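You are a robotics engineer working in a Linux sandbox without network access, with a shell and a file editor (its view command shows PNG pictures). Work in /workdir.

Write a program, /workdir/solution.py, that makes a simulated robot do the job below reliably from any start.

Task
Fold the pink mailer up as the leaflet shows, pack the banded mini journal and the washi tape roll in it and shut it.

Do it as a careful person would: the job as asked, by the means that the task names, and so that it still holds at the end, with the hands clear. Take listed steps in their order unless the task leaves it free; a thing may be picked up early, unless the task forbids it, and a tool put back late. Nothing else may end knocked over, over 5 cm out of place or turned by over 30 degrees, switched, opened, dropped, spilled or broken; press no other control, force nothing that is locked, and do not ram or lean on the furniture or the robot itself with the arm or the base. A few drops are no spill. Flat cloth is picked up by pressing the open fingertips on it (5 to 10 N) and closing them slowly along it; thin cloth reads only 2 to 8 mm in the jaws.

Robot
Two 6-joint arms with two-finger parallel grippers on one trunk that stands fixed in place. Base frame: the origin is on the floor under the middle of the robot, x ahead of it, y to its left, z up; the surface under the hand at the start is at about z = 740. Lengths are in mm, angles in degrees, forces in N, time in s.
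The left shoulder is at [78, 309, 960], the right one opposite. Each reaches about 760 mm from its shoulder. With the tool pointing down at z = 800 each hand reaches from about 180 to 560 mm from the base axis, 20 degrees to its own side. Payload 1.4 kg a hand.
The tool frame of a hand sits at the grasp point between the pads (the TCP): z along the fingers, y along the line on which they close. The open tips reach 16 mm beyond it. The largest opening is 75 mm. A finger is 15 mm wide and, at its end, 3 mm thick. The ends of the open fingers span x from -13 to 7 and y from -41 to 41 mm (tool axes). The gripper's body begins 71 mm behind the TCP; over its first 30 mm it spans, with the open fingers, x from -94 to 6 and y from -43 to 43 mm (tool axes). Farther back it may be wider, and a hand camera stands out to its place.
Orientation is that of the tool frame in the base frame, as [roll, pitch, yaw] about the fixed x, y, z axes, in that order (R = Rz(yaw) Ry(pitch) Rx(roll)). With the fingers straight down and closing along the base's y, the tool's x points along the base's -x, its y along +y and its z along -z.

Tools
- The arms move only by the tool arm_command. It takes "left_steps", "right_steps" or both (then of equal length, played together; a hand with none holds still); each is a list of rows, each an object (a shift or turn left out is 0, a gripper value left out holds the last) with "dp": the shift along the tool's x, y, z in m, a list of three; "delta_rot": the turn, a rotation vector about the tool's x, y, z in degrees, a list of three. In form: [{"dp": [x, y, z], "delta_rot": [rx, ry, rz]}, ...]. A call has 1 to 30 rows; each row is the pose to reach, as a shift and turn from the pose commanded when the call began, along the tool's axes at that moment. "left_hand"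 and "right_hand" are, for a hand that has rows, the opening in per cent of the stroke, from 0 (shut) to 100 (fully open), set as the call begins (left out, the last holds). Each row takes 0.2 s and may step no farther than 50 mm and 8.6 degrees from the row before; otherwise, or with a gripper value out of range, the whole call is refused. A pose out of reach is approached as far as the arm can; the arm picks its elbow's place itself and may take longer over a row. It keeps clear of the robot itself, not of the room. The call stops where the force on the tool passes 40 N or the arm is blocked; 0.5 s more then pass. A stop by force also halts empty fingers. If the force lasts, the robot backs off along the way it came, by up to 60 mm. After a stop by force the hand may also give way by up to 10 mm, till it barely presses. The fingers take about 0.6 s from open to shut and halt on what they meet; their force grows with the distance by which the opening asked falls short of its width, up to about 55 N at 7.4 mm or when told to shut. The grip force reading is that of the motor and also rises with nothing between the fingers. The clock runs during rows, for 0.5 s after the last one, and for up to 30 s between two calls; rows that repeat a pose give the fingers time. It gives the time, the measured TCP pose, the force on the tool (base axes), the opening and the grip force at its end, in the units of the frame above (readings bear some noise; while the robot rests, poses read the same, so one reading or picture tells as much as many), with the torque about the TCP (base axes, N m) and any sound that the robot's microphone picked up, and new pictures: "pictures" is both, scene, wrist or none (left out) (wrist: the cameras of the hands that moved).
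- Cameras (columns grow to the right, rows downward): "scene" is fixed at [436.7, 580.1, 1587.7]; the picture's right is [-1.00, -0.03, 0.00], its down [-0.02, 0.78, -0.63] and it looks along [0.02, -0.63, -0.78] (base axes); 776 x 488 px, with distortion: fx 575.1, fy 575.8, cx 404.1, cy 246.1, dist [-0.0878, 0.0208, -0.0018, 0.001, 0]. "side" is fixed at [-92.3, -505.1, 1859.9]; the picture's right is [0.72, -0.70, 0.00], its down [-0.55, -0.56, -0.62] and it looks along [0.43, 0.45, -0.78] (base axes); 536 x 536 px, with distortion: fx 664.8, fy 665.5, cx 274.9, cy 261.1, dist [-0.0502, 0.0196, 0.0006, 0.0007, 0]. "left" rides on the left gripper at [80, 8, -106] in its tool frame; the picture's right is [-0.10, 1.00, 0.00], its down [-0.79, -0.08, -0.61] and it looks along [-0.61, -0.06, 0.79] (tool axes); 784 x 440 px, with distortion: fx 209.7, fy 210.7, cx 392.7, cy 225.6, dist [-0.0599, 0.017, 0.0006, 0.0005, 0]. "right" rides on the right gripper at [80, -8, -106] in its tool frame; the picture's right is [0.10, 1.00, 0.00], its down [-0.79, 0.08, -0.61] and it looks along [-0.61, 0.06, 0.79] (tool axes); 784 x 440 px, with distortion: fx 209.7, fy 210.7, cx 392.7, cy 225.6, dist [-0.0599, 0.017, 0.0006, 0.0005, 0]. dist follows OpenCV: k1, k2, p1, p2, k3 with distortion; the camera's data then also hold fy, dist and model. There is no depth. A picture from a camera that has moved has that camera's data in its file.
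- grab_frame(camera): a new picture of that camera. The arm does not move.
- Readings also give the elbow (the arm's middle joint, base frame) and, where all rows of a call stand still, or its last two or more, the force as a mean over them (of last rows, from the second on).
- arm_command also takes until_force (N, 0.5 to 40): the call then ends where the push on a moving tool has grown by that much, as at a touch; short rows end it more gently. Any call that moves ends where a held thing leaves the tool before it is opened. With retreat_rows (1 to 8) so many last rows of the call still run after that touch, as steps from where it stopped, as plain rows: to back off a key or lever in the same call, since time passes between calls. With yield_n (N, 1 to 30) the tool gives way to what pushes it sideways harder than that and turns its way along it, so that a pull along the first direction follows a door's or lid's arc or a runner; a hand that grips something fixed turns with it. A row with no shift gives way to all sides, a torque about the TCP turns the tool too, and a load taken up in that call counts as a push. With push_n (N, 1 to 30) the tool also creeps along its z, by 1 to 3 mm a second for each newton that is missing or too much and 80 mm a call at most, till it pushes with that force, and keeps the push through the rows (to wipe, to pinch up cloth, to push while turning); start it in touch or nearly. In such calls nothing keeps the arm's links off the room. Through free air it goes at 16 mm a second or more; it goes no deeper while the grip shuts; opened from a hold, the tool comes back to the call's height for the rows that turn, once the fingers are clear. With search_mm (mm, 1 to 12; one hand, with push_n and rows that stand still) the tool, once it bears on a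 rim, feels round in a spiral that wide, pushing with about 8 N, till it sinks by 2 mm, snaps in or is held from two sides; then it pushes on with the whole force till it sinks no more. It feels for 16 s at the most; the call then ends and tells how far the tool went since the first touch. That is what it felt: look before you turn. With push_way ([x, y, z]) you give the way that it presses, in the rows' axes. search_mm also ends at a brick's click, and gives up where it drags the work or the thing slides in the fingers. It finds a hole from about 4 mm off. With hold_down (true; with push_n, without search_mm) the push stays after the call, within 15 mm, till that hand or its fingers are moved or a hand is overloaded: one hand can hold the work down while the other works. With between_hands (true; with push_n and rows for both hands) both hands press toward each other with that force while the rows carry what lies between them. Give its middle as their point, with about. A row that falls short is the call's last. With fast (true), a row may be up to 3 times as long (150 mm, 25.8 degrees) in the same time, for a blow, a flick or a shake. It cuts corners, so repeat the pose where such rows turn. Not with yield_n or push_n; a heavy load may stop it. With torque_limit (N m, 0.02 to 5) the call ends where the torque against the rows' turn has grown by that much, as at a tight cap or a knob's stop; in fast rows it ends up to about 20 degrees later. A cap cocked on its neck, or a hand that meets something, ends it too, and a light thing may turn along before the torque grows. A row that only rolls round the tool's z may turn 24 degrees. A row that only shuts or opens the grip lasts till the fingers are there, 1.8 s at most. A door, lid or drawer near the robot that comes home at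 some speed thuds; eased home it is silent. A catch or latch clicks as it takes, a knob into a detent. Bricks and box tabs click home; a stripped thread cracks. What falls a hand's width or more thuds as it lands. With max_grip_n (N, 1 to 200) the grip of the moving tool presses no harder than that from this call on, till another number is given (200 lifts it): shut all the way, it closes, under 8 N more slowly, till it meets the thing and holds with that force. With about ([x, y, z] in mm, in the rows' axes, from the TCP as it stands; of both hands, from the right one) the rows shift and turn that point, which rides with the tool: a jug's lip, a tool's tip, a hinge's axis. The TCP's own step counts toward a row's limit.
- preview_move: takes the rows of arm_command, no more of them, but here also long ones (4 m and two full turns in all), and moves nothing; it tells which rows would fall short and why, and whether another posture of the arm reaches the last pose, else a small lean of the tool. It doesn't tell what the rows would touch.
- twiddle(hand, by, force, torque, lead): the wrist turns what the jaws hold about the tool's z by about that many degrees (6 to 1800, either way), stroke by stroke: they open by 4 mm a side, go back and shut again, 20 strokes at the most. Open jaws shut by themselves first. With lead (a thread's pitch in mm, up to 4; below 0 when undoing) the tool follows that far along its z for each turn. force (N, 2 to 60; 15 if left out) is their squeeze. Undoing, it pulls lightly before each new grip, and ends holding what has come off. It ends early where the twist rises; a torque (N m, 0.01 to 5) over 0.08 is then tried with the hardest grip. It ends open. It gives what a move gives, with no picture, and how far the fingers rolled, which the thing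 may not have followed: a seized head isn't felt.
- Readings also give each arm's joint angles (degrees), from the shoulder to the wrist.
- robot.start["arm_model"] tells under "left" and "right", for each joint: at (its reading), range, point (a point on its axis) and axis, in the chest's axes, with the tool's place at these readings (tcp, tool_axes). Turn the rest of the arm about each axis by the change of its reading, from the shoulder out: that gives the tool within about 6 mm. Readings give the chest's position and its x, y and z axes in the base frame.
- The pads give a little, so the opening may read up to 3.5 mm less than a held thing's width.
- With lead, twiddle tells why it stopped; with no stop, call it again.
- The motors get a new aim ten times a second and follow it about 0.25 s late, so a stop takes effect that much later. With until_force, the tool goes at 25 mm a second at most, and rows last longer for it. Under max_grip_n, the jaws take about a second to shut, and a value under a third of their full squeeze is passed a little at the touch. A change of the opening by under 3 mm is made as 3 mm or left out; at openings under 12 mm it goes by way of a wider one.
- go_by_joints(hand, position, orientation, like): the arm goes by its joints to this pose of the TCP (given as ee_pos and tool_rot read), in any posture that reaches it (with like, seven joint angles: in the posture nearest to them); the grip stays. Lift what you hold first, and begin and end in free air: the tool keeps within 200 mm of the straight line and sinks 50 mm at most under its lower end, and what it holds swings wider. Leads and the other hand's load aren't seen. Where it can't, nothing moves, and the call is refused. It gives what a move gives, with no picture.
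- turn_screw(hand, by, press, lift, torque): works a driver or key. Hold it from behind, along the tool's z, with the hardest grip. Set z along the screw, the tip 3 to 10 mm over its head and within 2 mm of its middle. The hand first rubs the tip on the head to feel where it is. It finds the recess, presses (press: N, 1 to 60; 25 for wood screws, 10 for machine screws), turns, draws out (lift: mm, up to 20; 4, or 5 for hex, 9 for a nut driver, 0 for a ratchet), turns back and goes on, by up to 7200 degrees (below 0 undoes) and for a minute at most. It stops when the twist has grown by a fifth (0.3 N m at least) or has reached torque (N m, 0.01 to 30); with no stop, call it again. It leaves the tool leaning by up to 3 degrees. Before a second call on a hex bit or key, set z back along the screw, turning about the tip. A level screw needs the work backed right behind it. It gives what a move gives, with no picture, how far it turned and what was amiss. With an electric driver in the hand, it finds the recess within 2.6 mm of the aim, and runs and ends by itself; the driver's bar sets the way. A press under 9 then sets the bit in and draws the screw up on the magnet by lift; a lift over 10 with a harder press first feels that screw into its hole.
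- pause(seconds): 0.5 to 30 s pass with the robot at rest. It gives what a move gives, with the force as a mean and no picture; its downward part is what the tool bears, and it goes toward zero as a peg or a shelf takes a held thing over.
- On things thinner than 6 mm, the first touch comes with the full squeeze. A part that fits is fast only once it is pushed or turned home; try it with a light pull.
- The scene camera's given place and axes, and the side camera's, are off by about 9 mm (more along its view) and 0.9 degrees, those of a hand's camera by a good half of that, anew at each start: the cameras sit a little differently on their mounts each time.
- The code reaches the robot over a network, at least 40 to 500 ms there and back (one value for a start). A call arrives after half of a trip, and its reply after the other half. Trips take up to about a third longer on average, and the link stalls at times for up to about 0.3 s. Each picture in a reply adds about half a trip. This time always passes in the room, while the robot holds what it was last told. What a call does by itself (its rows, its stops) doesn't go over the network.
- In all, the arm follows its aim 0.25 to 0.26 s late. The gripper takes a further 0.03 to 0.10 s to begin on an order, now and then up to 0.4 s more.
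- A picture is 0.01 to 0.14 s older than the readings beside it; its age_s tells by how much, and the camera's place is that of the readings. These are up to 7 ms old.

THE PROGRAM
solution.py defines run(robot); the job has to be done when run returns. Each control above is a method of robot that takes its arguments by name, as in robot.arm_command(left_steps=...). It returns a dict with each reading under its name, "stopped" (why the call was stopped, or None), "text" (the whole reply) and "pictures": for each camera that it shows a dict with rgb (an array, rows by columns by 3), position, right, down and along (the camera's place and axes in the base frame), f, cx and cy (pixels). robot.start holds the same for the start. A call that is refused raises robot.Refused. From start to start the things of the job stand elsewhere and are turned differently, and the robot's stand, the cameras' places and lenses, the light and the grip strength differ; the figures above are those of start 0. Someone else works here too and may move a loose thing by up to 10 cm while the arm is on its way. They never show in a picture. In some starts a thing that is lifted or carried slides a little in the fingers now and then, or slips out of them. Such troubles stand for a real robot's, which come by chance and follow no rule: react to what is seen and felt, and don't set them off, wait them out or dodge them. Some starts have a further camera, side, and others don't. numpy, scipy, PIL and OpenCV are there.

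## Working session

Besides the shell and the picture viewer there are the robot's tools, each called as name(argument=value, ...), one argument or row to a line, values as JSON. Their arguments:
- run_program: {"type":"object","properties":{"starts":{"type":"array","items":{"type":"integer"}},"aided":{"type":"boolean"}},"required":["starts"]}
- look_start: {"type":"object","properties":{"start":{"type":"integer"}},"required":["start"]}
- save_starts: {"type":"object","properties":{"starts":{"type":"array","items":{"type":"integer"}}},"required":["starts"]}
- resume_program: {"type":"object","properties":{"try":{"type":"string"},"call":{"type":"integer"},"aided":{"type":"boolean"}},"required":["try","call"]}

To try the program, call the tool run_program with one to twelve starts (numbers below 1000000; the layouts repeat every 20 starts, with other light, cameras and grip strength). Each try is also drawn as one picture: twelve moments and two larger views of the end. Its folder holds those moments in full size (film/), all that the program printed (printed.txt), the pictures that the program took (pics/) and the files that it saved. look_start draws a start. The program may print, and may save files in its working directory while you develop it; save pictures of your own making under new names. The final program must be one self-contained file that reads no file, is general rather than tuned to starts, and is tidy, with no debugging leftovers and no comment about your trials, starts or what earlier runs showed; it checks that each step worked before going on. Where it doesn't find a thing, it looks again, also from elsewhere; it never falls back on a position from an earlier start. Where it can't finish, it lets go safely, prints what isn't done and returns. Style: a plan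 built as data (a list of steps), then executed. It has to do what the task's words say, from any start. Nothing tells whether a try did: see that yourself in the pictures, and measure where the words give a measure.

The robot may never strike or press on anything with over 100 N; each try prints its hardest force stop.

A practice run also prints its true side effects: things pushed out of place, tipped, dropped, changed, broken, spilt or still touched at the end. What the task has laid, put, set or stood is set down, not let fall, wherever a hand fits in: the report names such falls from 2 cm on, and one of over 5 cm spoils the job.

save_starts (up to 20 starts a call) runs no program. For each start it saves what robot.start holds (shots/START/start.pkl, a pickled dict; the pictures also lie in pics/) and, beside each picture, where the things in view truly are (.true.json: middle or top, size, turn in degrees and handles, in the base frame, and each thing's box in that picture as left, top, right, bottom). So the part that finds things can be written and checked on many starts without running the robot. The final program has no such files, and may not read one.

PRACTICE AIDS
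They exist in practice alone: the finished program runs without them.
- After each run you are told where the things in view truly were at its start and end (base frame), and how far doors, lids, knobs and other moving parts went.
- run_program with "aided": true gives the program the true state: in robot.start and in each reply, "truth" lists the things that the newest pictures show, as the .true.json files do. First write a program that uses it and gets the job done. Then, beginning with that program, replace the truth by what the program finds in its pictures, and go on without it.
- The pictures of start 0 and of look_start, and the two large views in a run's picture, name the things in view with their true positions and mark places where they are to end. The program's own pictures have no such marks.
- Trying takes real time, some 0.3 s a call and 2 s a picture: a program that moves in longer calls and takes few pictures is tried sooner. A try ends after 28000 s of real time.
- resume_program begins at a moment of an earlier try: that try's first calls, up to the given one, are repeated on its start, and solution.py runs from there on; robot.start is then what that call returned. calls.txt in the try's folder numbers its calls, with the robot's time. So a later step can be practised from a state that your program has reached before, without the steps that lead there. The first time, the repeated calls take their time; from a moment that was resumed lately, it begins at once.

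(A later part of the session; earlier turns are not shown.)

```bash
cd /workdir; ls; wc -l src/*.py; cat go.sh mk.sh; ls runs | tail -15
```

```text
D2.pkl
a2.py
a2b.py
a3.py
box.py
c1.py
c2.py
c3.py
c4.py
c5.py
cal0.pkl
cal13.pkl
common.py
dry.py
e.py
e1.py
e10.py
e11.py
e12.py
e13.py
e14.py
e15.py
e16.py
e17.py
e18.py
e19.py
e2.py
e20.py
e21.py
e22.py
e23.py
e24.py
e25.py
e26.py
e27.py
e28.py
e29.py
e3.py
e30.py
e31.py
e32.py
e33.py
e34.py
e35.py
e36.py
e37.py
e4.py
e5.py
e6.py
e7.py
e8.py
e9.py
err0.pkl
err13.pkl
explib.py
feas.py
feas2.py
g1.py
geo.py
go.sh
guardS.pkl
kin.py
l1.py
l10.py
l2.py
l3.py
l4.py
l5.py
l6.py
l7.py
l8.py
l9.py
lay.py
layouts.pkl
lib0.py
mk.sh
mont.py
o1.py
o10.py
o11.py
o2.py
o3.py
o4.py
o5.py
o6.py
o7.py
o8.py
o9.py
ol.py
opt.py
pics
plan.py
prof.py
r.py
rect.py
runs
s1.py
s10.py
s11.py
s12.py
s13.py
s14.py
s15.py
s16.py
s17.py
s18.py
s19.py
s2.py
s20.py
s21.py
s22.py
s3.py
s4.py
s5.py
s6.py
s7.py
s8.py
s9.py
scan.py
scoopkeys.pkl
shots
solution.py
src
src_ctx12
src_ctx13a
src_ctx14a
src_ctx15a
src_ctx7
src_ctx9
start0
t1.py
t2.py
t3.py
t4.py
v
v1.py
vis0.py
vlib.py
w1.py
w2.py
w3.py
w4.py
w5.py
w6.py
x1.py
x2.py
x3.py
xl.py
y1.py
y2.py
y3.py
   382 src/a_core.py
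   128 src/b_model.py
    92 src/c2_eyes.py
    76 src/c3_push.py
   407 src/c_vision.py
   144 src/d1_bench.py
   731 src/d_skills.py
   102 src/dev.py
    88 src/e_plan.py
    19 src/old_nick.py
    44 src/old_pry.py
   212 src/old_skills4.py
  2425 total
#!/bin/sh
# go.sh TRY CALL first last [PEEK steps] [extra python]
cd /workdir
if [ "$1" = "-" ]; then st=None; else st="('$1',$2)"; fi
printf "PEEK='$5'\n$6\ndef run(robot): play(robot,$st,'$3','$4')\n" > e.py; ./mk.sh e.py
#!/bin/sh
cd /workdir; cat src/a_core.py src/b_model.py src/c_vision.py src/c2_eyes.py src/c3_push.py src/d1_bench.py src/d_skills.py src/e_plan.py src/dev.py $1 > solution.py; python3 -c "import solution"
117_start3
117_start7
118_start3
119_start3
120_start21
120_start22
120_start24
120_start25
120_start26
120_start27
120_start28
120_start29
120_start30
120_start31
121_start27
```

```bash
cd /workdir; cat src/a_core.py
```

```text
import re
from collections import Counter, namedtuple
from contextlib import suppress
from functools import cached_property
from itertools import product

import cv2
import numpy as np
from scipy.linalg import block_diag, expm
from scipy.spatial import cKDTree
from scipy.spatial.transform import Rotation

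TABLE = 740.0
HANDS = ('left', 'right')
SIDE = {'left': -1, 'right': 1}
OTHER = {'left': 'right', 'right': 'left'}


class Trouble(Exception):
    """A step did not go as it should."""


# ---------------------------------------------------------------- frames

def rot(x=0.0, y=0.0, z=0.0):
    """Rigid motion that turns by a rotation vector in degrees."""
    T = np.eye(4)
    T[:3, :3] = cv2.Rodrigues(np.radians([x, y, z]))[0]
    return T


def shift(x=0.0, y=0.0, z=0.0):
    T = np.eye(4)
    T[:3, 3] = x, y, z
    return T


def turn_of(T):
    return np.degrees(Rotation.from_matrix(T[..., :3, :3]).as_rotvec())


def nudged(T, step):
    """T shifted by step[:3] and turned about its own origin by step[3:], both along the outer axes."""
    return shift(*(T[:3, 3] + step[:3])) @ rot(*step[3:]) @ shift(*-T[:3, 3]) @ T


def gap(A, B):
    """The step that nudges A onto B."""
    return np.r_[B[:3, 3] - A[:3, 3], turn_of(B[:3, :3] @ A[:3, :3].T)]


def apply(T, points):
    return np.asarray(points, float) @ T[:3, :3].T + T[:3, 3]


def on_table(x, y, yaw):
    return shift(x, y, TABLE) @ rot(z=yaw)


def place_of(T):
    return np.array([T[0, 3], T[1, 3], np.degrees(np.arctan2(T[1, 0], T[0, 0]))])


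def sin(degrees):
    return np.sin(np.radians(degrees))


def cos(degrees):
    return np.cos(np.radians(degrees))


inv = np.linalg.inv


# ---------------------------------------------------------------- the arms

DOWN = np.diag([-1.0, 1, -1, 1])
JOINT_LOW = np.array([-148, -88, 2, -88, 2, -118.0])
JOINT_HIGH = np.array([173, 118, 175, 88, 178, 118.0])
JOINT_REST = np.array([0, 0, 90, 90, 90, 0.0])
STIFFNESS = np.array([80, 80, 80, 10, 10, 10.0]) * 1000
FLEX = np.array([0.05, 0.05, 0.05, 0.43, 0.6, 0.43]) / 1000
PIVOTS = np.array([[60, 0, 919.1], [80, 0, 960], [80, 0, 1224], [325, 0, 1284], [325, 0, 1210], [325, 0, 1210]])
TCP_AT_REST = np.array([281, 0, 1043.7])
WRIST = np.array([-44, 0, -166.3])
TIP = np.array([7.0, 0, 16])
BEAM = np.array([[-100, -400, 800], [172, 400, 895]])
STROKE = 75.0


def forward(hand, q):
    """Tool pose at joint angles q, with each joint's pivot and axis."""
    s = -SIDE[hand]
    axes = np.array([[0, 0, -s], [0, 1, 0], [0, 1, 0], [0, 1, 0], [s, 0, 0], [0, 0, s]], float)
    T, pivots, turned = np.eye(4), [], []
    for pivot, axis, angle in zip(PIVOTS + [0, 300 * s, 0], axes, q - JOINT_REST):
        pivots.append(apply(T, pivot))
        turned.append(T[:3, :3] @ axis)
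        T = T @ shift(*pivot) @ rot(*axis * angle) @ shift(*-pivot)
    return T @ shift(*TCP_AT_REST + [0, 300 * s, 0]) @ DOWN, np.array(pivots), np.array(turned)


def inverse(hand, T):
    """Joint angles for tool poses T, and the reach that the arm has to spare there."""
    s = -SIDE[hand]
    R = T[..., :3, :3]
    wrist = T[..., :3, 3] + R @ WRIST - [60, 300 * s, 960]
    swing = np.arctan2(wrist[..., 1], wrist[..., 0])
    c, n = np.cos(swing)[..., None], np.sin(swing)[..., None]
    Q = R @ DOWN[:3, :3]
    out, across = c * Q[..., 0, :] + n * Q[..., 1, :], c * Q[..., 1, :] - n * Q[..., 0, :]
    pitch = np.arctan2(out[..., 2], Q[..., 2, 2])
    x = np.hypot(wrist[..., 0], wrist[..., 1]) - 20 + 74 * np.sin(pitch)
    z = wrist[..., 2] + 74 * np.cos(pitch)
    upper, fore, span = 264, np.hypot(245, 60), np.hypot(x, z)
    bend = np.arccos(np.clip((span ** 2 - upper ** 2 - fore ** 2) / (2 * upper * fore), -1, 1))
    shoulder = np.arctan2(x, z) - np.arctan2(fore * np.sin(bend), upper + fore * np.cos(bend))
    elbow = bend + np.arctan2(60, 245)
    q = [-s * swing, shoulder, elbow, pitch - shoulder - elbow + np.pi,
         np.pi / 2 - s * np.arcsin(np.clip(across[..., 2], -1, 1)), s * np.arctan2(across[..., 0], across[..., 1])]
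    return np.degrees(np.stack(q, -1)), upper + fore - span


def joint_torques(hand, q, push):
    """The torques in N mm with which the joints exert the wrench push, and those that the arm's weight puts on them."""
    T, pivots, axes = forward(hand, q)
    weights = ((12, pivots[1:3].mean(0), 2), (8.3, pivots[2:4].mean(0), 3), (8, pivots[4], 4), (6, apply(T, [-44, 0, -90]), 6))
    moments = sum(np.cross(at - pivots, [0, 0, -weight]) * (np.arange(6) < joints)[:, None] for weight, at, joints in weights)
    return np.sum(axes * (np.cross(T[:3, 3] - pivots, push[:3]) + push[3:]), 1), np.sum(axes * moments, 1)


def hand_shape(width):
    """The gripper, its camera and the wrist as balls (x, y, z, radius) in the tool frame."""
    balls = []
    for z, back, thick in ((14, -2, 3), (7, -11, 4), (0, -20, 5), (-11, -35, 8), (-22, -50, 12), (-33, -98, 15), (-48, -98, 20)):
        r = thick / 2
        for x in np.linspace(back + r, 7 - r, 2 + int((7 - back) / 12)):
            balls += [(x, s * (width / 2 + r), z - r + 2, r) for s in (-1, 1)]
    balls += [(x, y, -86, 16) for x in np.linspace(-80, -8, 4) for y in np.linspace(-29, 29, 4)]
    balls += [(x, 0, -120, 8) for x in (5, 20, 35, 50, 65)]
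    return np.array(balls + [(86, 0, -118, 19), (-44, 0, -125, 34), (-44, 0, -166, 42)])


BULK = hand_shape(STROKE)[-24:]


def arm_shape(hand, q, width):
    T, pivots, axes = forward(hand, q)
    balls = hand_shape(width)
    balls[:, :3] = apply(T, balls[:, :3])
    motor = [np.r_[pivots[4] + axes[4] * -SIDE[hand] * k, 36] for k in (35, 65)]
    forearm = [np.r_[pivots[3] + (pivots[2] - pivots[3]) * k, 40] for k in np.linspace(0, 1, 6)]
    return np.vstack([balls, motor, forearm])


def off_block(points, block):
    """How far points lie outside a block between two corners; below zero inside it."""
    beyond = np.maximum(block[0] - points, points - block[1])
    return np.linalg.norm(np.maximum(beyond, 0), axis=-1) + np.minimum(beyond.max(-1), 0)


def bulk(poses):
    """The balls of the gripper's body, the camera and the wrist at these poses: their places and radii."""
    return np.einsum('...ij,kj->...ki', poses[..., :3, :3], BULK[:, :3]) + poses[..., None, :3, 3], BULK[:, 3]


def leeways(hand, poses):
    """How easily an arm takes each of these poses, in degrees or the like; below zero it can't."""
    poses = np.asarray(poses)
    (q, spare), (points, radii) = inverse(hand, poses), bulk(poses)
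    return np.min([(q - JOINT_LOW).min(-1), (JOINT_HIGH - q).min(-1), spare / 2, (off_block(points, BEAM) - radii).min(-1) / 3], 0)


def leeway(hand, poses):
    return leeways(hand, poses).min()


class Arm:
    """What is known of one arm: its calibration, its last command and its last readings."""

    def __init__(self, hand, reply):
        self.hand = hand
        self.calibrate(np.zeros(18))
        self.lag = np.zeros(6)
        self.read(reply)
        self.forget()
        self.command[:3, :3] = DOWN[:3, :3]

    def calibrate(self, errors):
        """errors: of the arm's foot, of its joints' zeros and of its camera's mount, six of each."""
        foot = shift(*PIVOTS[0] - [0, 300 * SIDE[self.hand], 0])
        self.errors, self.zero = errors, errors[6:12]
        self.foot, self.mount = nudged(foot, errors[:6]) @ inv(foot), nudged(np.eye(4), errors[12:])

    def read(self, reply):
        self.reading = shift(*reply[self.hand + '_ee_pos'])
        self.reading[:3, :3] = Rotation.from_euler('xyz', reply[self.hand + '_tool_rot'], degrees=True).as_matrix()
        self.q = inverse(self.hand, self.reading)[0]
        self.width = reply[self.hand + '_width']
        self.force = np.array(reply[self.hand + '_contact_force'])

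    def forget(self):
        """Take the place where the arm stands as its command."""
        self.push = np.zeros(6)
        self.command, self.aim = self.reading.copy(), self.pose

    def bend(self, q, push):
        exerted, weight = joint_torques(self.hand, q, push)
        return self.zero + FLEX * (weight - exerted)

    def place(self, q, push=np.zeros(6)):
        """Where the tool truly is when the joints read q."""
        return self.foot @ forward(self.hand, q + self.bend(q, push))[0]

    def joints(self, T, push=np.zeros(6)):
        """What the joints read when the tool truly is at T."""
        q = inverse(self.hand, inv(self.foot) @ T)[0]
        return q - self.bend(q, push)

    @property
    def pose(self):
        return self.place(self.q, self.push)

    def pushed(self, force):
        """The waypoint where the tool is aimed, with force added to its push."""
        return self.aim, self.push + pushing(self.aim, force)[1]

    def order(self, aim, push):
        """The command under which the soft joints hold the tool at aim while it exerts the wrench push."""
        q = self.joints(aim, push)
        q = q + np.degrees(joint_torques(self.hand, q, push)[0] / STIFFNESS) + self.lag
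        return forward(self.hand, np.clip(q, JOINT_LOW, JOINT_HIGH))[0]


def pushing(T, force, at=TIP):
    """A waypoint where the tool exerts force (base axes) at its point at."""
    force = np.asarray(force, float)
    return T, np.r_[force, np.cross(T[:3, :3] @ at, force)]


class Rig:
    """Moves the two arms in true base coordinates."""

    def __init__(self, robot):
        self.robot = robot
        self.reply = robot.start
        self.clicks = 0
        self.arms = {hand: Arm(hand, robot.start) for hand in HANDS}

    def __getitem__(self, hand):
        return self.arms[hand]

    def take(self, reply):
        self.reply = reply
        self.clicks += sum(line.count('click') for line in reply['text'].splitlines() if line.startswith('heard'))
        for arm in self.arms.values():
            arm.read(reply)

    def wait(self, seconds):
        self.take(self.robot.pause(seconds=seconds))

    def rows(self, paths, speed, spin):
        """Cut the paths, which have equally many waypoints, into rows (command, aim, push) that keep time."""
        rows = {hand: [(self[hand].command, self[hand].aim, self[hand].push)] for hand in paths}
        for points in zip(*paths.values()):
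            legs, count = {}, 1
            for hand, point in zip(paths, points):
                command, aim, push = rows[hand][-1]
                goal, wrench = point if isinstance(point, tuple) else (point, np.zeros(6))
                step, pace = gap(aim, goal), gap(command, self[hand].order(goal, wrench))
                count = max(np.linalg.norm(step[:3]) / (0.2 * speed), np.linalg.norm(step[3:]) / (0.2 * spin),
                            np.linalg.norm(pace[:3]) / min(40, 8 + 0.2 * speed), np.linalg.norm(pace[3:]) / 7, count)
                legs[hand] = aim, step, push, wrench, gap(self[hand].order(aim, push), command)
            for k in np.linspace(0, 1, int(np.ceil(count)) + 1)[1:]:
                for hand, (aim, step, push, wrench, slack) in legs.items():
                    T, w = nudged(aim, step * k), push + (wrench - push) * k
                    rows[hand].append((nudged(self[hand].order(T, w), slack * (1 - k)), T, w))
        return {hand: part[1:] for hand, part in rows.items()}

    def move(self, paths, speed=100, spin=30, dwell=0, width=None, **options):
        """Follow waypoints {hand: [pose or pushing(...)]} in straight lines; True if nothing stopped the arms."""
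        longest = max(map(len, paths.values()))
        rows = self.rows({hand: path + path[-1:] * (longest - len(path)) for hand, path in paths.items()}, speed, spin)
        count = max(map(len, rows.values()))
        for hand, part in rows.items():
            rows[hand] = part + part[-1:] * dwell
            if width is not None:
                options[hand + '_hand'] = float(np.clip(width / STROKE * 100, 0, 100))
        for first in range(0, count + dwell, 30):
            for hand, part in rows.items():
                steps = [inv(self[hand].command) @ row[0] for row in part[first:first + 30]]
                options[hand + '_steps'] = [{'dp': (D[:3, 3] / 1000).tolist(), 'delta_rot': turn_of(D).tolist()} for D in steps]
            self.take(self.robot.arm_command(**options))
            for hand, part in rows.items():
                self[hand].command, self[hand].aim, self[hand].push = part[first:first + 30][-1]
            why = self.reply['stopped']
            if why or 'out of reach' in self.reply['text']:
                self.recover(rows)
                if why and 'left the tool' in why:
                    done = min(first + int(re.search(r'row (\d+)', why + ' row 1').group(1)), count + dwell) - 1
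                    return self.move({hand: [row[1:] for row in part[done:]] for hand, part in rows.items()}, speed, spin)
                return False
        return True

    def recover(self, moved):
        """After a stop all commands lapse: a hand that stood pressing presses again."""
        lapsed = [arm for arm in self.arms.values() if self.reply['stopped'] or arm.hand in moved]
        pressing = {arm.hand: [(arm.aim, arm.push)] for arm in lapsed if arm.hand not in moved and arm.push.any()}
        for arm in lapsed:
            arm.forget()
        if pressing:
            reply = self.reply
            self.move(pressing, speed=60)
            self.reply = reply

    def learn_lag(self, hand, gain=0.8):
        arm = self[hand]
        miss = arm.joints(arm.aim, arm.push) - arm.q
        arm.lag = np.clip(arm.lag + gain * miss, -5, 5)
        return np.linalg.norm(apply(arm.pose, TIP) - apply(arm.aim, TIP))

    def settle(self, hand, within=1.5):
        """In free air, bring the fingertips to where they are aimed."""
        for _ in range(3):
            if self.learn_lag(hand) < within:
                break
            self.move({hand: [self[hand].aim]})

    def clearance(self, hand, path, things):
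        """At each of the joint angles in path, the room that the arm has from things, the table, the beam and the other arm."""
        other = self[OTHER[hand]]
        far, room = arm_shape(other.hand, inverse(other.hand, other.pose)[0], other.width), []
        for q in path:
            balls = arm_shape(hand, q, self[hand].width)
            at, radius = balls[:, :3], balls[:, 3]
            between = np.linalg.norm(at[:, None] - far[:, :3], axis=2) - far[:, 3] - 15
            room.append(np.min([things(at), at[:, 2] - TABLE - 5, off_block(at, BEAM), between.min(1)] - radius, 1))
        return np.array(room)

    def route(self, hand, goal, things):
        """Joint angles along a way to goal that keeps clear, or at least as clear as its ends are."""
        start, out = self[hand].aim, -SIDE[hand]
        ends = [inverse(hand, T)[0] for T in (start, goal)]
        first, last = self.clearance(hand, ends, things) - 2

        def detours(T):
            moves = [(0, 0, 0), (0, 0, 35), -45 * T[:3, 2], (0, 50 * out, 35), (0, 0, 80), (0, 90 * out, 60), (30, 0, 140),
                     (-50, 60 * out, 120), (20, 140 * out, 120), (0, 60 * out, 220)]
            return [(np.abs(m).sum(), inverse(hand, shift(*m) @ T)[0]) for m in moves if not any(m) or leeway(hand, [shift(*m) @ T]) > 0]

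        best = None
        for (_, a), (_, b) in sorted(product(detours(start), detours(goal)), key=lambda pair: pair[0][0] + pair[1][0]):
            knots = ends[0], a, b, ends[1]
            path = [q for p, r in zip(knots, knots[1:]) for q in np.linspace(p, r, 1 + int(np.ceil(np.abs(r - p).max() / 3)))[1:]]
            path = path or ends[1:]
            gone = np.cumsum(np.abs(np.diff([ends[0]] + path, axis=0)).max(1))[:, None]
            wanted = np.minimum(18, np.minimum(first + gone / 2, last + (gone[-1] - gone) / 2))
            lack = (wanted - self.clearance(hand, path, things)).max()
            if best is None or lack < best[0]:
                best = lack, path
            if lack <= 0:
                break
        (best[0] > 0 or min(*first, *last) < 0) and print('  route lack %.0f' % best[0], first + 2, last + 2)  #dev
        return best[1]

    def travel(self, goals, things, width=None):
        """Take the hands through free air to the poses {hand: pose}; things gives the room round points."""
        paths = {}
        for hand, goal in goals.items():
            if leeway(hand, [goal]) < -4:
                raise Trouble('the %s hand cannot reach its place' % hand)
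            path = [forward(hand, q)[0] for q in self.route(hand, goal, things)]
            paths[hand], last = [], self[hand].aim
            for T, following in zip(path, path[1:] + [None]):
                step = None if following is None else gap(last, following)
                if step is None or np.linalg.norm(step[:3]) > 38 or np.linalg.norm(step[3:]) > 7:
                    paths[hand].append(T)
                    last = T
        if not self.move(paths, speed=200, spin=36, width=width):
            raise Trouble('an arm was stopped on its way')
        for hand in goals:
            self.learn_lag(hand)
```

```bash
cd /workdir; cat src/b_model.py src/c2_eyes.py src/c3_push.py src/d1_bench.py
```

```text
# ---------------------------------------------------------------- the mailer
# Its frame: origin in the middle of the floor, x to the right, y toward the lid.
# A panel's frame: x along its crease, y away from it, z out of its inner face.

CARD = 3.0


def crease(x, y, heading):
    return shift(x, y) @ rot(z=heading - 90)


def mirrored(half):
    return half + [(-x, y) for x, y in half[::-1]]


def panel_table():
    """name: (parent, crease in the parent's frame, outline)"""
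    ear = [(3.5, 0), (3.5, 45), (6.5, 48), (39.5, 48), (54.5, 22), (56, 0)]
    wing = [(3.5, 0), (6.5, 13), (16.5, 28), (32.5, 41), (45.5, 49.5), (75.5, 49.5), (92.5, 0)]
    table = {
        'floor': (None, shift(z=CARD / 2), mirrored([(88.3, -51.5), (88.3, 51.5)])),
        'front': ('floor', crease(0, -51.5, -90), mirrored([(85, 0), (85, 57.5), (10, 57.5), (7, 50.5), (2, 47.7)])),
        'back': ('floor', crease(0, 51.5, 90), mirrored([(85, 0), (85, 58)])),
        'lid': ('back', crease(0, 58, 90), mirrored([(77, 0), (77, 100)])),
        'flap': ('lid', crease(0, 100, 90), mirrored([(73, 0), (73, 31.5), (70.3, 41.5), (63, 48.8), (53, 51.5)]))}
    for side, s in SIDE.items():
        out = 90 - 90 * s
        table.update({
            side + ' front ear': ('front', crease(-85 * s, 0, 180 - out), [(s * x, y) for x, y in ear]),
            side + ' back ear': ('back', crease(85 * s, 0, out), [(-s * x, y) for x, y in ear]),
            side + ' wing': ('lid', crease(77 * s, 0, out), [(-s * x, y) for x, y in wing]),
            side + ' outer': ('floor', crease(88.3 * s, 0, out), mirrored([(53, 0), (53, 57.9)])),
            side + ' top': (side + ' outer', crease(0, 57.9, 90), mirrored([(49, 0), (49, 6.9)])),
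            side + ' inner': (side + ' top', crease(0, 6.9, 90), mirrored([(49, 0), (45.5, 56.9), (8.5, 56.9), (8.5, 59.9)]))})
    return table


PANELS = panel_table()
CREASES = [name for name in PANELS if name != 'floor']


def dots_on(outline, step=7):
    outline = np.array(outline, np.float32)
    grid = np.mgrid[-90:91:step, -52:101:step].reshape(2, -1).T
    inside = [p for p in grid if cv2.pointPolygonTest(outline, (float(p[0]), float(p[1])), False) > 0]
    rim = [p for a, b in zip(outline, np.roll(outline, 1, 0)) for p in np.linspace(a, b, 2 + int(np.linalg.norm(b - a) / step))]
    dots = np.array(inside + rim)
    return np.c_[dots, np.zeros(len(dots))]


CORNERS = {name: np.c_[outline, np.zeros(len(outline))] for name, (_, _, outline) in PANELS.items()}
DOTS = {name: dots_on(outline) for name, (_, _, outline) in PANELS.items()}


class Mailer:
    """Where the mailer lies and how far each crease is folded."""

    def __init__(self, frame, angles=None):
        self.frame = frame
        self.angles = dict(angles or dict.fromkeys(CREASES, 0.0))

    def folded(self, changes):
        return Mailer(self.frame, {**self.angles, **changes})

    def placed(self, x, y, yaw, pitch=0, roll=0, lift=0):
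        """The same mailer at a stance: its lowest corner is lift above the table."""
        box = Mailer(rot(z=yaw) @ rot(y=roll) @ rot(x=pitch), self.angles)
        box.frame = shift(x, y, TABLE + CARD / 2 + lift - box.corners()[:, 2].min()) @ box.frame
        return box

    def stance(self):
        pitch, roll, yaw = Rotation.from_matrix(self.frame[:3, :3]).as_euler('xyz', degrees=True)
        return np.array([*self.frame[:2, 3], yaw, pitch, roll, self.corners()[:, 2].min() - TABLE - CARD / 2])

    def toward(self, other, share):
        angles = {name: angle + share * (other.angles[name] - angle) for name, angle in self.angles.items()}
        return Mailer(self.frame, angles).placed(*self.stance() + share * (other.stance() - self.stance()))

    def hinge(self, name):
        """The frame that a panel would have with its own crease flat."""
        parent, place, _ = PANELS[name]
        return (self.frame if parent is None else self.panel(parent)) @ place

    def panel(self, name):
        return self.hinge(name) @ rot(x=self.angles.get(name, 0))

    def panels(self):
        frames = {None: self.frame}
        for name, (parent, place, _) in PANELS.items():
            frames[name] = frames[parent] @ place @ rot(x=self.angles.get(name, 0))
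        return frames

    def dots(self, table=DOTS):
        frames = self.panels()
        return np.vstack([apply(frames[name], table[name]) for name in PANELS])

    def corners(self):
        return self.dots(CORNERS)

    def corners_of(self, name):
        return apply(self.panel(name), CORNERS[name])


def upright(angle, lean, camera):
    """Tool turn in a crease's frame: the fingers lie in the plane at angle about the crease, the wrist
    leans toward the camera's side by lean, and that side is +x or -x."""
    T = np.eye(4)
    T[:3, 2] = -camera * sin(lean), -cos(lean), 0
    T[:3, 0] = camera * cos(lean), -sin(lean), 0
    T[:3, 1] = np.cross(T[:3, 2], T[:3, 0])
    return rot(x=angle) @ T


def leaning(hand, heading, lean, spin=0):
    """Tool turn in the mailer's frame: the wrist leans to the front (heading 0) or to the hand's own side (90);
    the camera is on that side, turned further by spin."""
    return rot(z=heading * SIDE[hand]) @ rot(x=lean) @ rot(z=90 + spin * SIDE[hand]) @ DOWN


def tip_at(point, turn, across=0.0):
    """Tool pose with a fingertip, across off the tool's middle, at point."""
    return shift(*point) @ turn @ shift(*-(TIP + [0, across, 0]))


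def polar(along, radius, angle):
    return np.array([along, radius * cos(angle), radius * sin(angle)])


# ---------------------------------------------------------------- the cameras

ARM_DOUBT = np.array([12, 6, 6, 0.7, 1, 0.7, 1, 1, 1, 3, 1.5, 2.5, 4, 4, 6, 0.5, 0.5, 0.5])
TRUNK = np.array([(x, y, 860, 50) for x in (0, 60, 125) for y in range(-360, 361, 45)] + [(0, 0, z, 45) for z in range(900, 1500, 50)])


def spread(distance, angle):
    return np.diag(np.square([distance] * 3 + [angle] * 3))


class Eyes:
    """Takes pictures, and learns from pictures of the flat mailer where the cameras and the arms truly are."""

    def __init__(self, rig):
        self.rig = rig
        self.given = {name: given_pose(picture) for name, picture in rig.reply['pictures'].items()}
        for hand in HANDS:
            self.given[hand] = inv(rig[hand].reading) @ self.given[hand]
        self.reset()

    def reset(self):
        self.fixed = {name: pose for name, pose in self.given.items() if name not in HANDS}
        self.sightings, self.whites, self.calibrated = [], {}, False

    def doubt(self, name, trusted):
        if not self.calibrated:
            return spread(10, 3) if name in HANDS else spread(8, 0.7)
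        return spread(0.6, 0.2) if name == trusted else spread(2, 0.4) if name in HANDS else spread(1.5, 0.08)

    def robot_balls(self):
        balls = [TRUNK]
        for hand, arm in self.rig.arms.items():
            q = inverse(hand, arm.pose)[0]
            base, _, elbow = forward(hand, q)[1][:3]
            balls += [arm_shape(hand, q, arm.width), np.c_[np.linspace(base, elbow, 8), [48] * 8]]
        return np.vstack(balls)

    def place(self, name, q, push=np.zeros(6)):
        return self.rig[name].place(q, push) @ self.rig[name].mount @ self.given[name]

    def view(self, name, trusted=None, picture=None):
        picture = picture or self.rig.robot.grab_frame(camera=name)['pictures'][name]
        pose = self.place(name, self.rig[name].q, self.rig[name].push) if name in HANDS else self.fixed[name]
        balls = self.robot_balls()
        balls = balls[np.linalg.norm(balls[:, :3] - pose[:3, 3], axis=1) > balls[:, 3] + 25]
        white = np.median(self.whites[name], 0) if self.calibrated else None
        view = View(picture, pose, self.doubt(name, trusted), balls + (0, 0, 0, 6), white)
        if not self.calibrated:
            self.whites.setdefault(name, []).append(view.white)
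        return view

    def views(self, names=None, trusted=None):
        return [self.view(name, trusted) for name in names or self.given]

    def sight(self, name, view, box):
        """Note where a camera is, seen from the flat mailer. False if its picture doesn't show that well."""
        _, doubt = fit(box, [view], flat_doubt(1e-3, 1e-3), (20, 12, 8, 4, 3))
        expected, seen = view.support(box)
        if seen < max(60, 0.75 * expected):
            return False
        weights = np.linalg.cholesky(inv(doubt[-6:, -6:] + spread(0.4, 0.1))).T
        self.sightings.append((name, self.rig[name].q if name in HANDS else None, inv(box.frame) @ view.pose, weights))
        return True

    def calibrate(self, box):
        """Explain all sightings by the errors of the arms and the place of the mailer, which is given back."""
        def misses(x):
            for k, hand in enumerate(HANDS):
                self.rig[hand].calibrate(x[3 + 18 * k:][:18] * ARM_DOUBT)
            frame, rows = on_table(*x[:3]), [x[3:]]
            for name, q, pose, weights in self.sightings:
                if name in HANDS:
                    rows.append(weights @ gap(self.place(name, q), frame @ pose))
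                else:
                    rows.append(gap(self.given[name], frame @ pose) / np.repeat([8, 0.7], 3))
            return np.concatenate(rows)

        x = np.concatenate([place_of(box.frame)] + [self.rig[hand].errors / ARM_DOUBT for hand in HANDS])
        miss, step, trust = misses(x), 0, 1
        J = np.array([misses(x + 0.01 * way) - miss for way in np.eye(len(x))]).T * 100
        for _ in range(10):
            step = -np.linalg.solve(J.T * trust @ J, J.T * trust @ miss)
            trust = 1 / np.hypot(1, (miss + J @ step) / 2)
        x = x + step
        self.miss = misses(x)[36:]  #dev
        misses(x)
        self.fixed.update({name: on_table(*x[:3]) @ pose for name, _, pose, _ in self.sightings if name not in HANDS})
        for arm in self.rig.arms.values():
            arm.aim = arm.pose
        return Mailer(on_table(*x[:3]))


# ---------------------------------------------------------------- pushing the flat mailer about

EDGES = [(210, 27, 0), (210, -27, 0), (180, -47.3, -90), (180, 47.3, 90), (133, 75, 0), (133, -75, 0), (60, -109, -90),
         (126.5, 170, 0), (102, 193.5, 71), (73, 226, 0), (40, 261, 90)]
BALANCE, GYRATION = np.array([0, 52, 0]), 128
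STRIDE, CELL = 20, 10
OUTLINE = np.array([apply(frames_of(Mailer(np.eye(4)))[k], p) for k, p in zip(RIM_PANEL[RIM_FOLD < 0][::3], RIM_POINT[RIM_FOLD < 0][::3])])


def push_table():
    """For each way of pushing an edge: where the fingertip bears, its way, and the motions of the mailer, stride by stride."""
    rows = []
    for (x, y, facing), s, slant in product(EDGES, (-1, 1), (-18, 0, 18)):
        out = np.array([s * cos(facing), sin(facing), 0])
        point, way = (s * x, y, 0) + 4 * out, apply(rot(z=slant), -out)
        turn = np.cross(point - BALANCE, way) / GYRATION ** 2
        speed = way + np.cross(turn, point - BALANCE)
        twist = np.zeros((4, 4))
        twist[0, 1], twist[1, 0], twist[:3, 3] = -turn[2], turn[2], way - np.cross(turn, BALANCE)
        rows.append((point, unit(speed), [expm(twist * k * STRIDE / np.linalg.norm(speed)) for k in range(11)]))
    return [np.array(column) for column in zip(*rows)]


PUSH_POINT, PUSH_WAY, PUSH_MOTION = push_table()
PUSH_TURNS = [(hand, rot(z=-90) @ leaning(hand, heading, lean, spin))
              for hand, heading, lean, spin in product(HANDS, (0, 45, 90, 135, 180), (12, 30), (-90, -45, 0, 45))]


class Pusher:
    """Plans pushes that bring the flat mailer to a place of enough merit without its touching anything."""

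    def __init__(self, views, room, merit):
        self.room, self.merit = room, merit
        grid = np.mgrid[100:700:CELL, -300:650:CELL, TABLE:TABLE + 1][..., 0].transpose(1, 2, 0).astype(float)
        self.corner = grid[0, 0, :2]
        free = cv2.erode(np.uint8((evidence(views, table_top, grid) > 0) & (room(grid) > 15)), np.ones((3, 3)))
        self.ease = []
        for hand, turn in PUSH_TURNS:
            poses = np.tile(tip_at((0, 0, 0), turn), (*grid.shape[:2], 1, 1))
            poses[..., :3, 3] += grid
            points, radii = bulk(poses)
            self.ease.append(free * np.minimum(leeways(hand, poses), (room(points) - radii).min(-1) / 3))
        self.ease = np.array(self.ease)

    def clear(self, frames):
        return self.room(np.einsum('...ij,nj->...ni', frames[..., :3, :3], OUTLINE) + frames[..., None, :3, 3]).min(-1)

    def worth(self, frames):
        return np.minimum(self.merit(frames), 3 + self.clear(frames))

    def pushes(self, frame):
        """The pushes that can be made: (frame afterwards, its merit, the risk, (way of pushing, strides, turn of the hand))."""
        frames = frame @ PUSH_MOTION
        tips = np.einsum('pkij,pj->pki', frames[..., :2, :3], PUSH_POINT) + frames[..., :2, 3]
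        tips[:, 0] -= 12 * PUSH_WAY @ frame[:2, :3].T
        cells = np.clip(np.round((tips - self.corner) / CELL).astype(int), 0, np.array(self.ease.shape[1:]) - 1)
        ease = np.minimum.accumulate(self.ease[:, cells[..., 0], cells[..., 1]], -1)
        room = self.clear(frames)
        spare = np.minimum.accumulate(room - np.minimum(room[0, 0] - 4, 3 + 0.7 * np.arange(11)), -1)
        way, strides = np.nonzero((ease.max(0) > 6) & (spare > 0) & (np.arange(11) > 0))
        merits = self.worth(frames[way, strides]) if len(way) else []
        return [(frames[p, k], merit, k / 10 + 12 / ease[:, p, k].max(), (p, k, ease[:, p, k].argmax())) for p, k, merit in zip(way, strides, merits)]

    def first_push(self, frame, wanted, middle):
        """The worth that a few pushes attain, up to the wanted one, and the first of them; the search favours places near middle."""
        fringe, best = [(frame, 0, None)], (-np.inf, -np.inf, None)
        for _ in range(4):
            found = [(after, worth, spent + risk, first or push) for place, spent, first in fringe for after, worth, risk, push in self.pushes(place)]
            best = max([best] + [(min(worth, wanted + 8) - spent, worth, first) for _, worth, spent, first in found], key=lambda row: row[0])
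            if best[1] >= wanted:
                break
            spots = {tuple(np.round(place_of(after) / (25, 25, 10))): (after, spent, first) for after, _, spent, first in sorted(found, key=lambda row: -row[2])}
            fringe = sorted(spots.values(), key=lambda row: np.linalg.norm((place_of(row[0]) - middle) * (1, 0.6, 2)))[:60]
        return min(best[1], wanted), best[2]


# ---------------------------------------------------------------- looking and getting about

TRAIL = 100
FIXTURES = {'board': (shift(), np.array([[-50, -90, -50], [50, 90, 20]])),
            'leaflet': (rot(x=LEAFLET_SLOPE), np.array([[-210, -5, -120], [210, 300, 0]]))}


def back_off(T, distance):
    return T @ shift(z=-distance)


def down(force):
    return np.array([0, 0, -force])


def require(condition, complaint):
    if not condition:
        raise Trouble(complaint)


class Bench:
    """The robot, and what it knows of the table before it."""

    def __init__(self, robot):
        self.rig = Rig(robot)
        self.eyes = Eyes(self.rig)
        self.box = self.seen = Mailer(np.eye(4))
        self.fixtures, self.grips, self.pins = {}, {}, set()
        self.hold = self.taken = None

    def level(self):
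        return on_table(*place_of(self.box.frame))

    def room(self, points, names=FIXTURES):
        """How far points are from the order board with its items, and from the leaflet."""
        room = np.full(np.shape(points)[:-1], 500.0)
        for name in set(names) & set(self.fixtures):
            room = np.minimum(room, off_block(apply(inv(self.fixtures[name] @ FIXTURES[name][0]), points), FIXTURES[name][1]))
        return room

    def reach(self, hand, pose, width=None):
        card = cKDTree(self.box.dots())
        self.rig.travel({hand: pose}, lambda points: np.minimum(card.query(points)[0], self.room(points)), width)

    def approach(self, hand, pose, width=None):
        """Reach a pose that depends on the mailer and look from there, till the mailer is where it was thought to be."""
        for _ in range(3):
            aimed = pose()
            self.reach(hand, aimed, width)
            self.look(hand)
            if np.linalg.norm(gap(aimed, pose())) < 20:
                return
        raise Trouble('the mailer does not stay in place')

    def go(self, hand, *waypoints, **options):
        return self.rig.move({hand: list(waypoints)}, **options)

    def park(self, hand, distance=190):
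        """Wait beside the mailer, with the camera on it."""
        y = np.clip(self.box.frame[1, 3] - SIDE[hand] * distance, -330, 470)
        self.reach(hand, tip_at((np.interp(y, (380, 470), (355, 300)), y, TABLE + 150), rot(x=10 * SIDE[hand]) @ DOWN))

    def look(self, hand=None):
        """See how the mailer stands and is folded; the camera of the hand that is to work on it counts most."""
        views = self.eyes.views(trusted=hand)
        self.box = self.seen = follow(self.box, self.seen, views, next((self.rig[hand].pose for hand in self.grips), None))
        self.grips = {hand: (name, inv(self.box.panel(name)) @ self.rig[hand].pose) for hand, (name, _) in self.grips.items()}

    def spot(self, name, seek, middle, step):
        """The frame of a thing that seek(views) finds near middle; if need be the right hand looks from further places."""
        earlier = []
        for x, y in middle + step * np.array([(0, 0), (1, 0), (-1, 0), (0, -1), (0, 1)]):
            lean = np.interp(x, (300, 600), (0, 30))
            self.reach('right', tip_at((np.clip(x - 10 - 3.3 * lean, 270, 480), y, TABLE + 150), rot(y=-lean) @ DOWN), STROKE)
            self.go('right', self.rig['right'].aim)
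            earlier += self.eyes.views(['right'])
            score, frame = seek(earlier + self.eyes.views(self.eyes.fixed))
            print('  spot', name, round(score, 2), place_of(frame))  #dev
            if score > 0.7:
                return frame
        raise Trouble('the %s is not to be seen' % name)

    def stand(self, box, x, y, *stance):
        """The mailer at a stance, or as much to the left of it as keeps it off the order board."""
        for aside in range(0, 31, 5):
            placed = box.placed(x, y + aside, *stance)
            if self.room(placed.dots(), ['board']).min() > 8:
                break
        return placed

    def lookouts(self, hand, count=8):
        """Unlike poses from which a hand's camera sees most of the flat mailer, in a short round."""
        chance, rim, middle, poses = np.random.default_rng(0), self.box.corners(), 100 - 100 * SIDE[hand], []
        for _ in range(3000):
            point = chance.uniform((280, middle - 160, TABLE + 60), (440, middle + 160, TABLE + 150))
            T = tip_at(point, rot(z=-90) @ leaning(hand, *chance.uniform((0, 0, -130), (120, 55, 60))))
            x, y, z = apply(inv(T @ self.eyes.given[hand]), rim).T
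            seen = (np.abs(x) < 1.8 * z) & (np.abs(y) < z) & ((np.abs(x) > 0.55 * z) | (y < 0))
            if seen.mean() > 0.6:
                balls = apply(T, hand_shape(STROKE)[:, :3])
                if balls[:, 2].min() > TABLE + 55 and self.room(balls, ['leaflet']).min() > 60 and leeway(hand, [T]) > 9:
                    poses.append(T)
        require(len(poses) >= count, 'the %s hand cannot get a view of the mailer' % hand)
        q, chosen = np.vstack([self.rig[hand].q, inverse(hand, np.array(poses))[0]]), [0]
        apart = np.linalg.norm(q[:, None] - q, axis=2)
        for _ in range(count):
            chosen.append(apart[chosen].min(0).argmax())
        for k in range(count):
            chosen[k + 1:] = sorted(chosen[k + 1:], key=apart[chosen[k]].__getitem__)
        return [poses[k - 1] for k in chosen[1:]]

    def survey(self):
        """Find the flat mailer and the leaflet, and calibrate the arms and cameras on the mailer."""
        eyes = self.eyes
        eyes.reset()
        views = eyes.views()
        self.box = fit(find(self.box, views), views, flat_doubt(15, 5), (24, 16, 8, 4))[0]
        require(sum(eyes.sight(name, view, self.box) for name, view in zip(eyes.given, views)) >= 2, 'the flat mailer is not to be seen')
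        score, frame = PATTERNS['leaflet'].seek(views, 0, (620, 150), 240, self.box)
        if score > 0.5:
            self.fixtures['leaflet'] = frame
        for hand in HANDS[::-1]:
            self.box = eyes.calibrate(self.box)
            self.park(OTHER[hand], 400)
            for pose in self.lookouts(hand):
                self.reach(hand, pose, STROKE)
                self.go(hand, pose)
                if eyes.sight(hand, eyes.view(hand), self.box):
                    self.box = eyes.calibrate(self.box)
                    print('  sight', hand, len(eyes.sightings), np.abs(eyes.miss).max().round(1))  #dev
                else:  #dev
                    print('  NO sight', hand)  #dev
            require(sum(name == hand for name, *_ in eyes.sightings) >= 5, 'the %s camera saw too little of the mailer' % hand)
        self.park('left', 400)
        self.fixtures['board'] = self.spot('order board', lambda views: PATTERNS['board'].seek(views, 4, (400, -150), 260, self.box), (410, -210), 110)
        views = eyes.views(eyes.fixed)
        require(support(self.box, views) > 0.7, 'the mailer was moved while it was being measured')
        self.seen, eyes.calibrated = self.box, True
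        score, frame = PATTERNS['leaflet'].seek(views, 0, (620, 150), 240, self.box)
        print('  leaflet', round(score, 2), place_of(frame), place_of(self.fixtures.get('leaflet', frame)))  #dev
        if score > 0.5:
            self.fixtures['leaflet'] = frame
```

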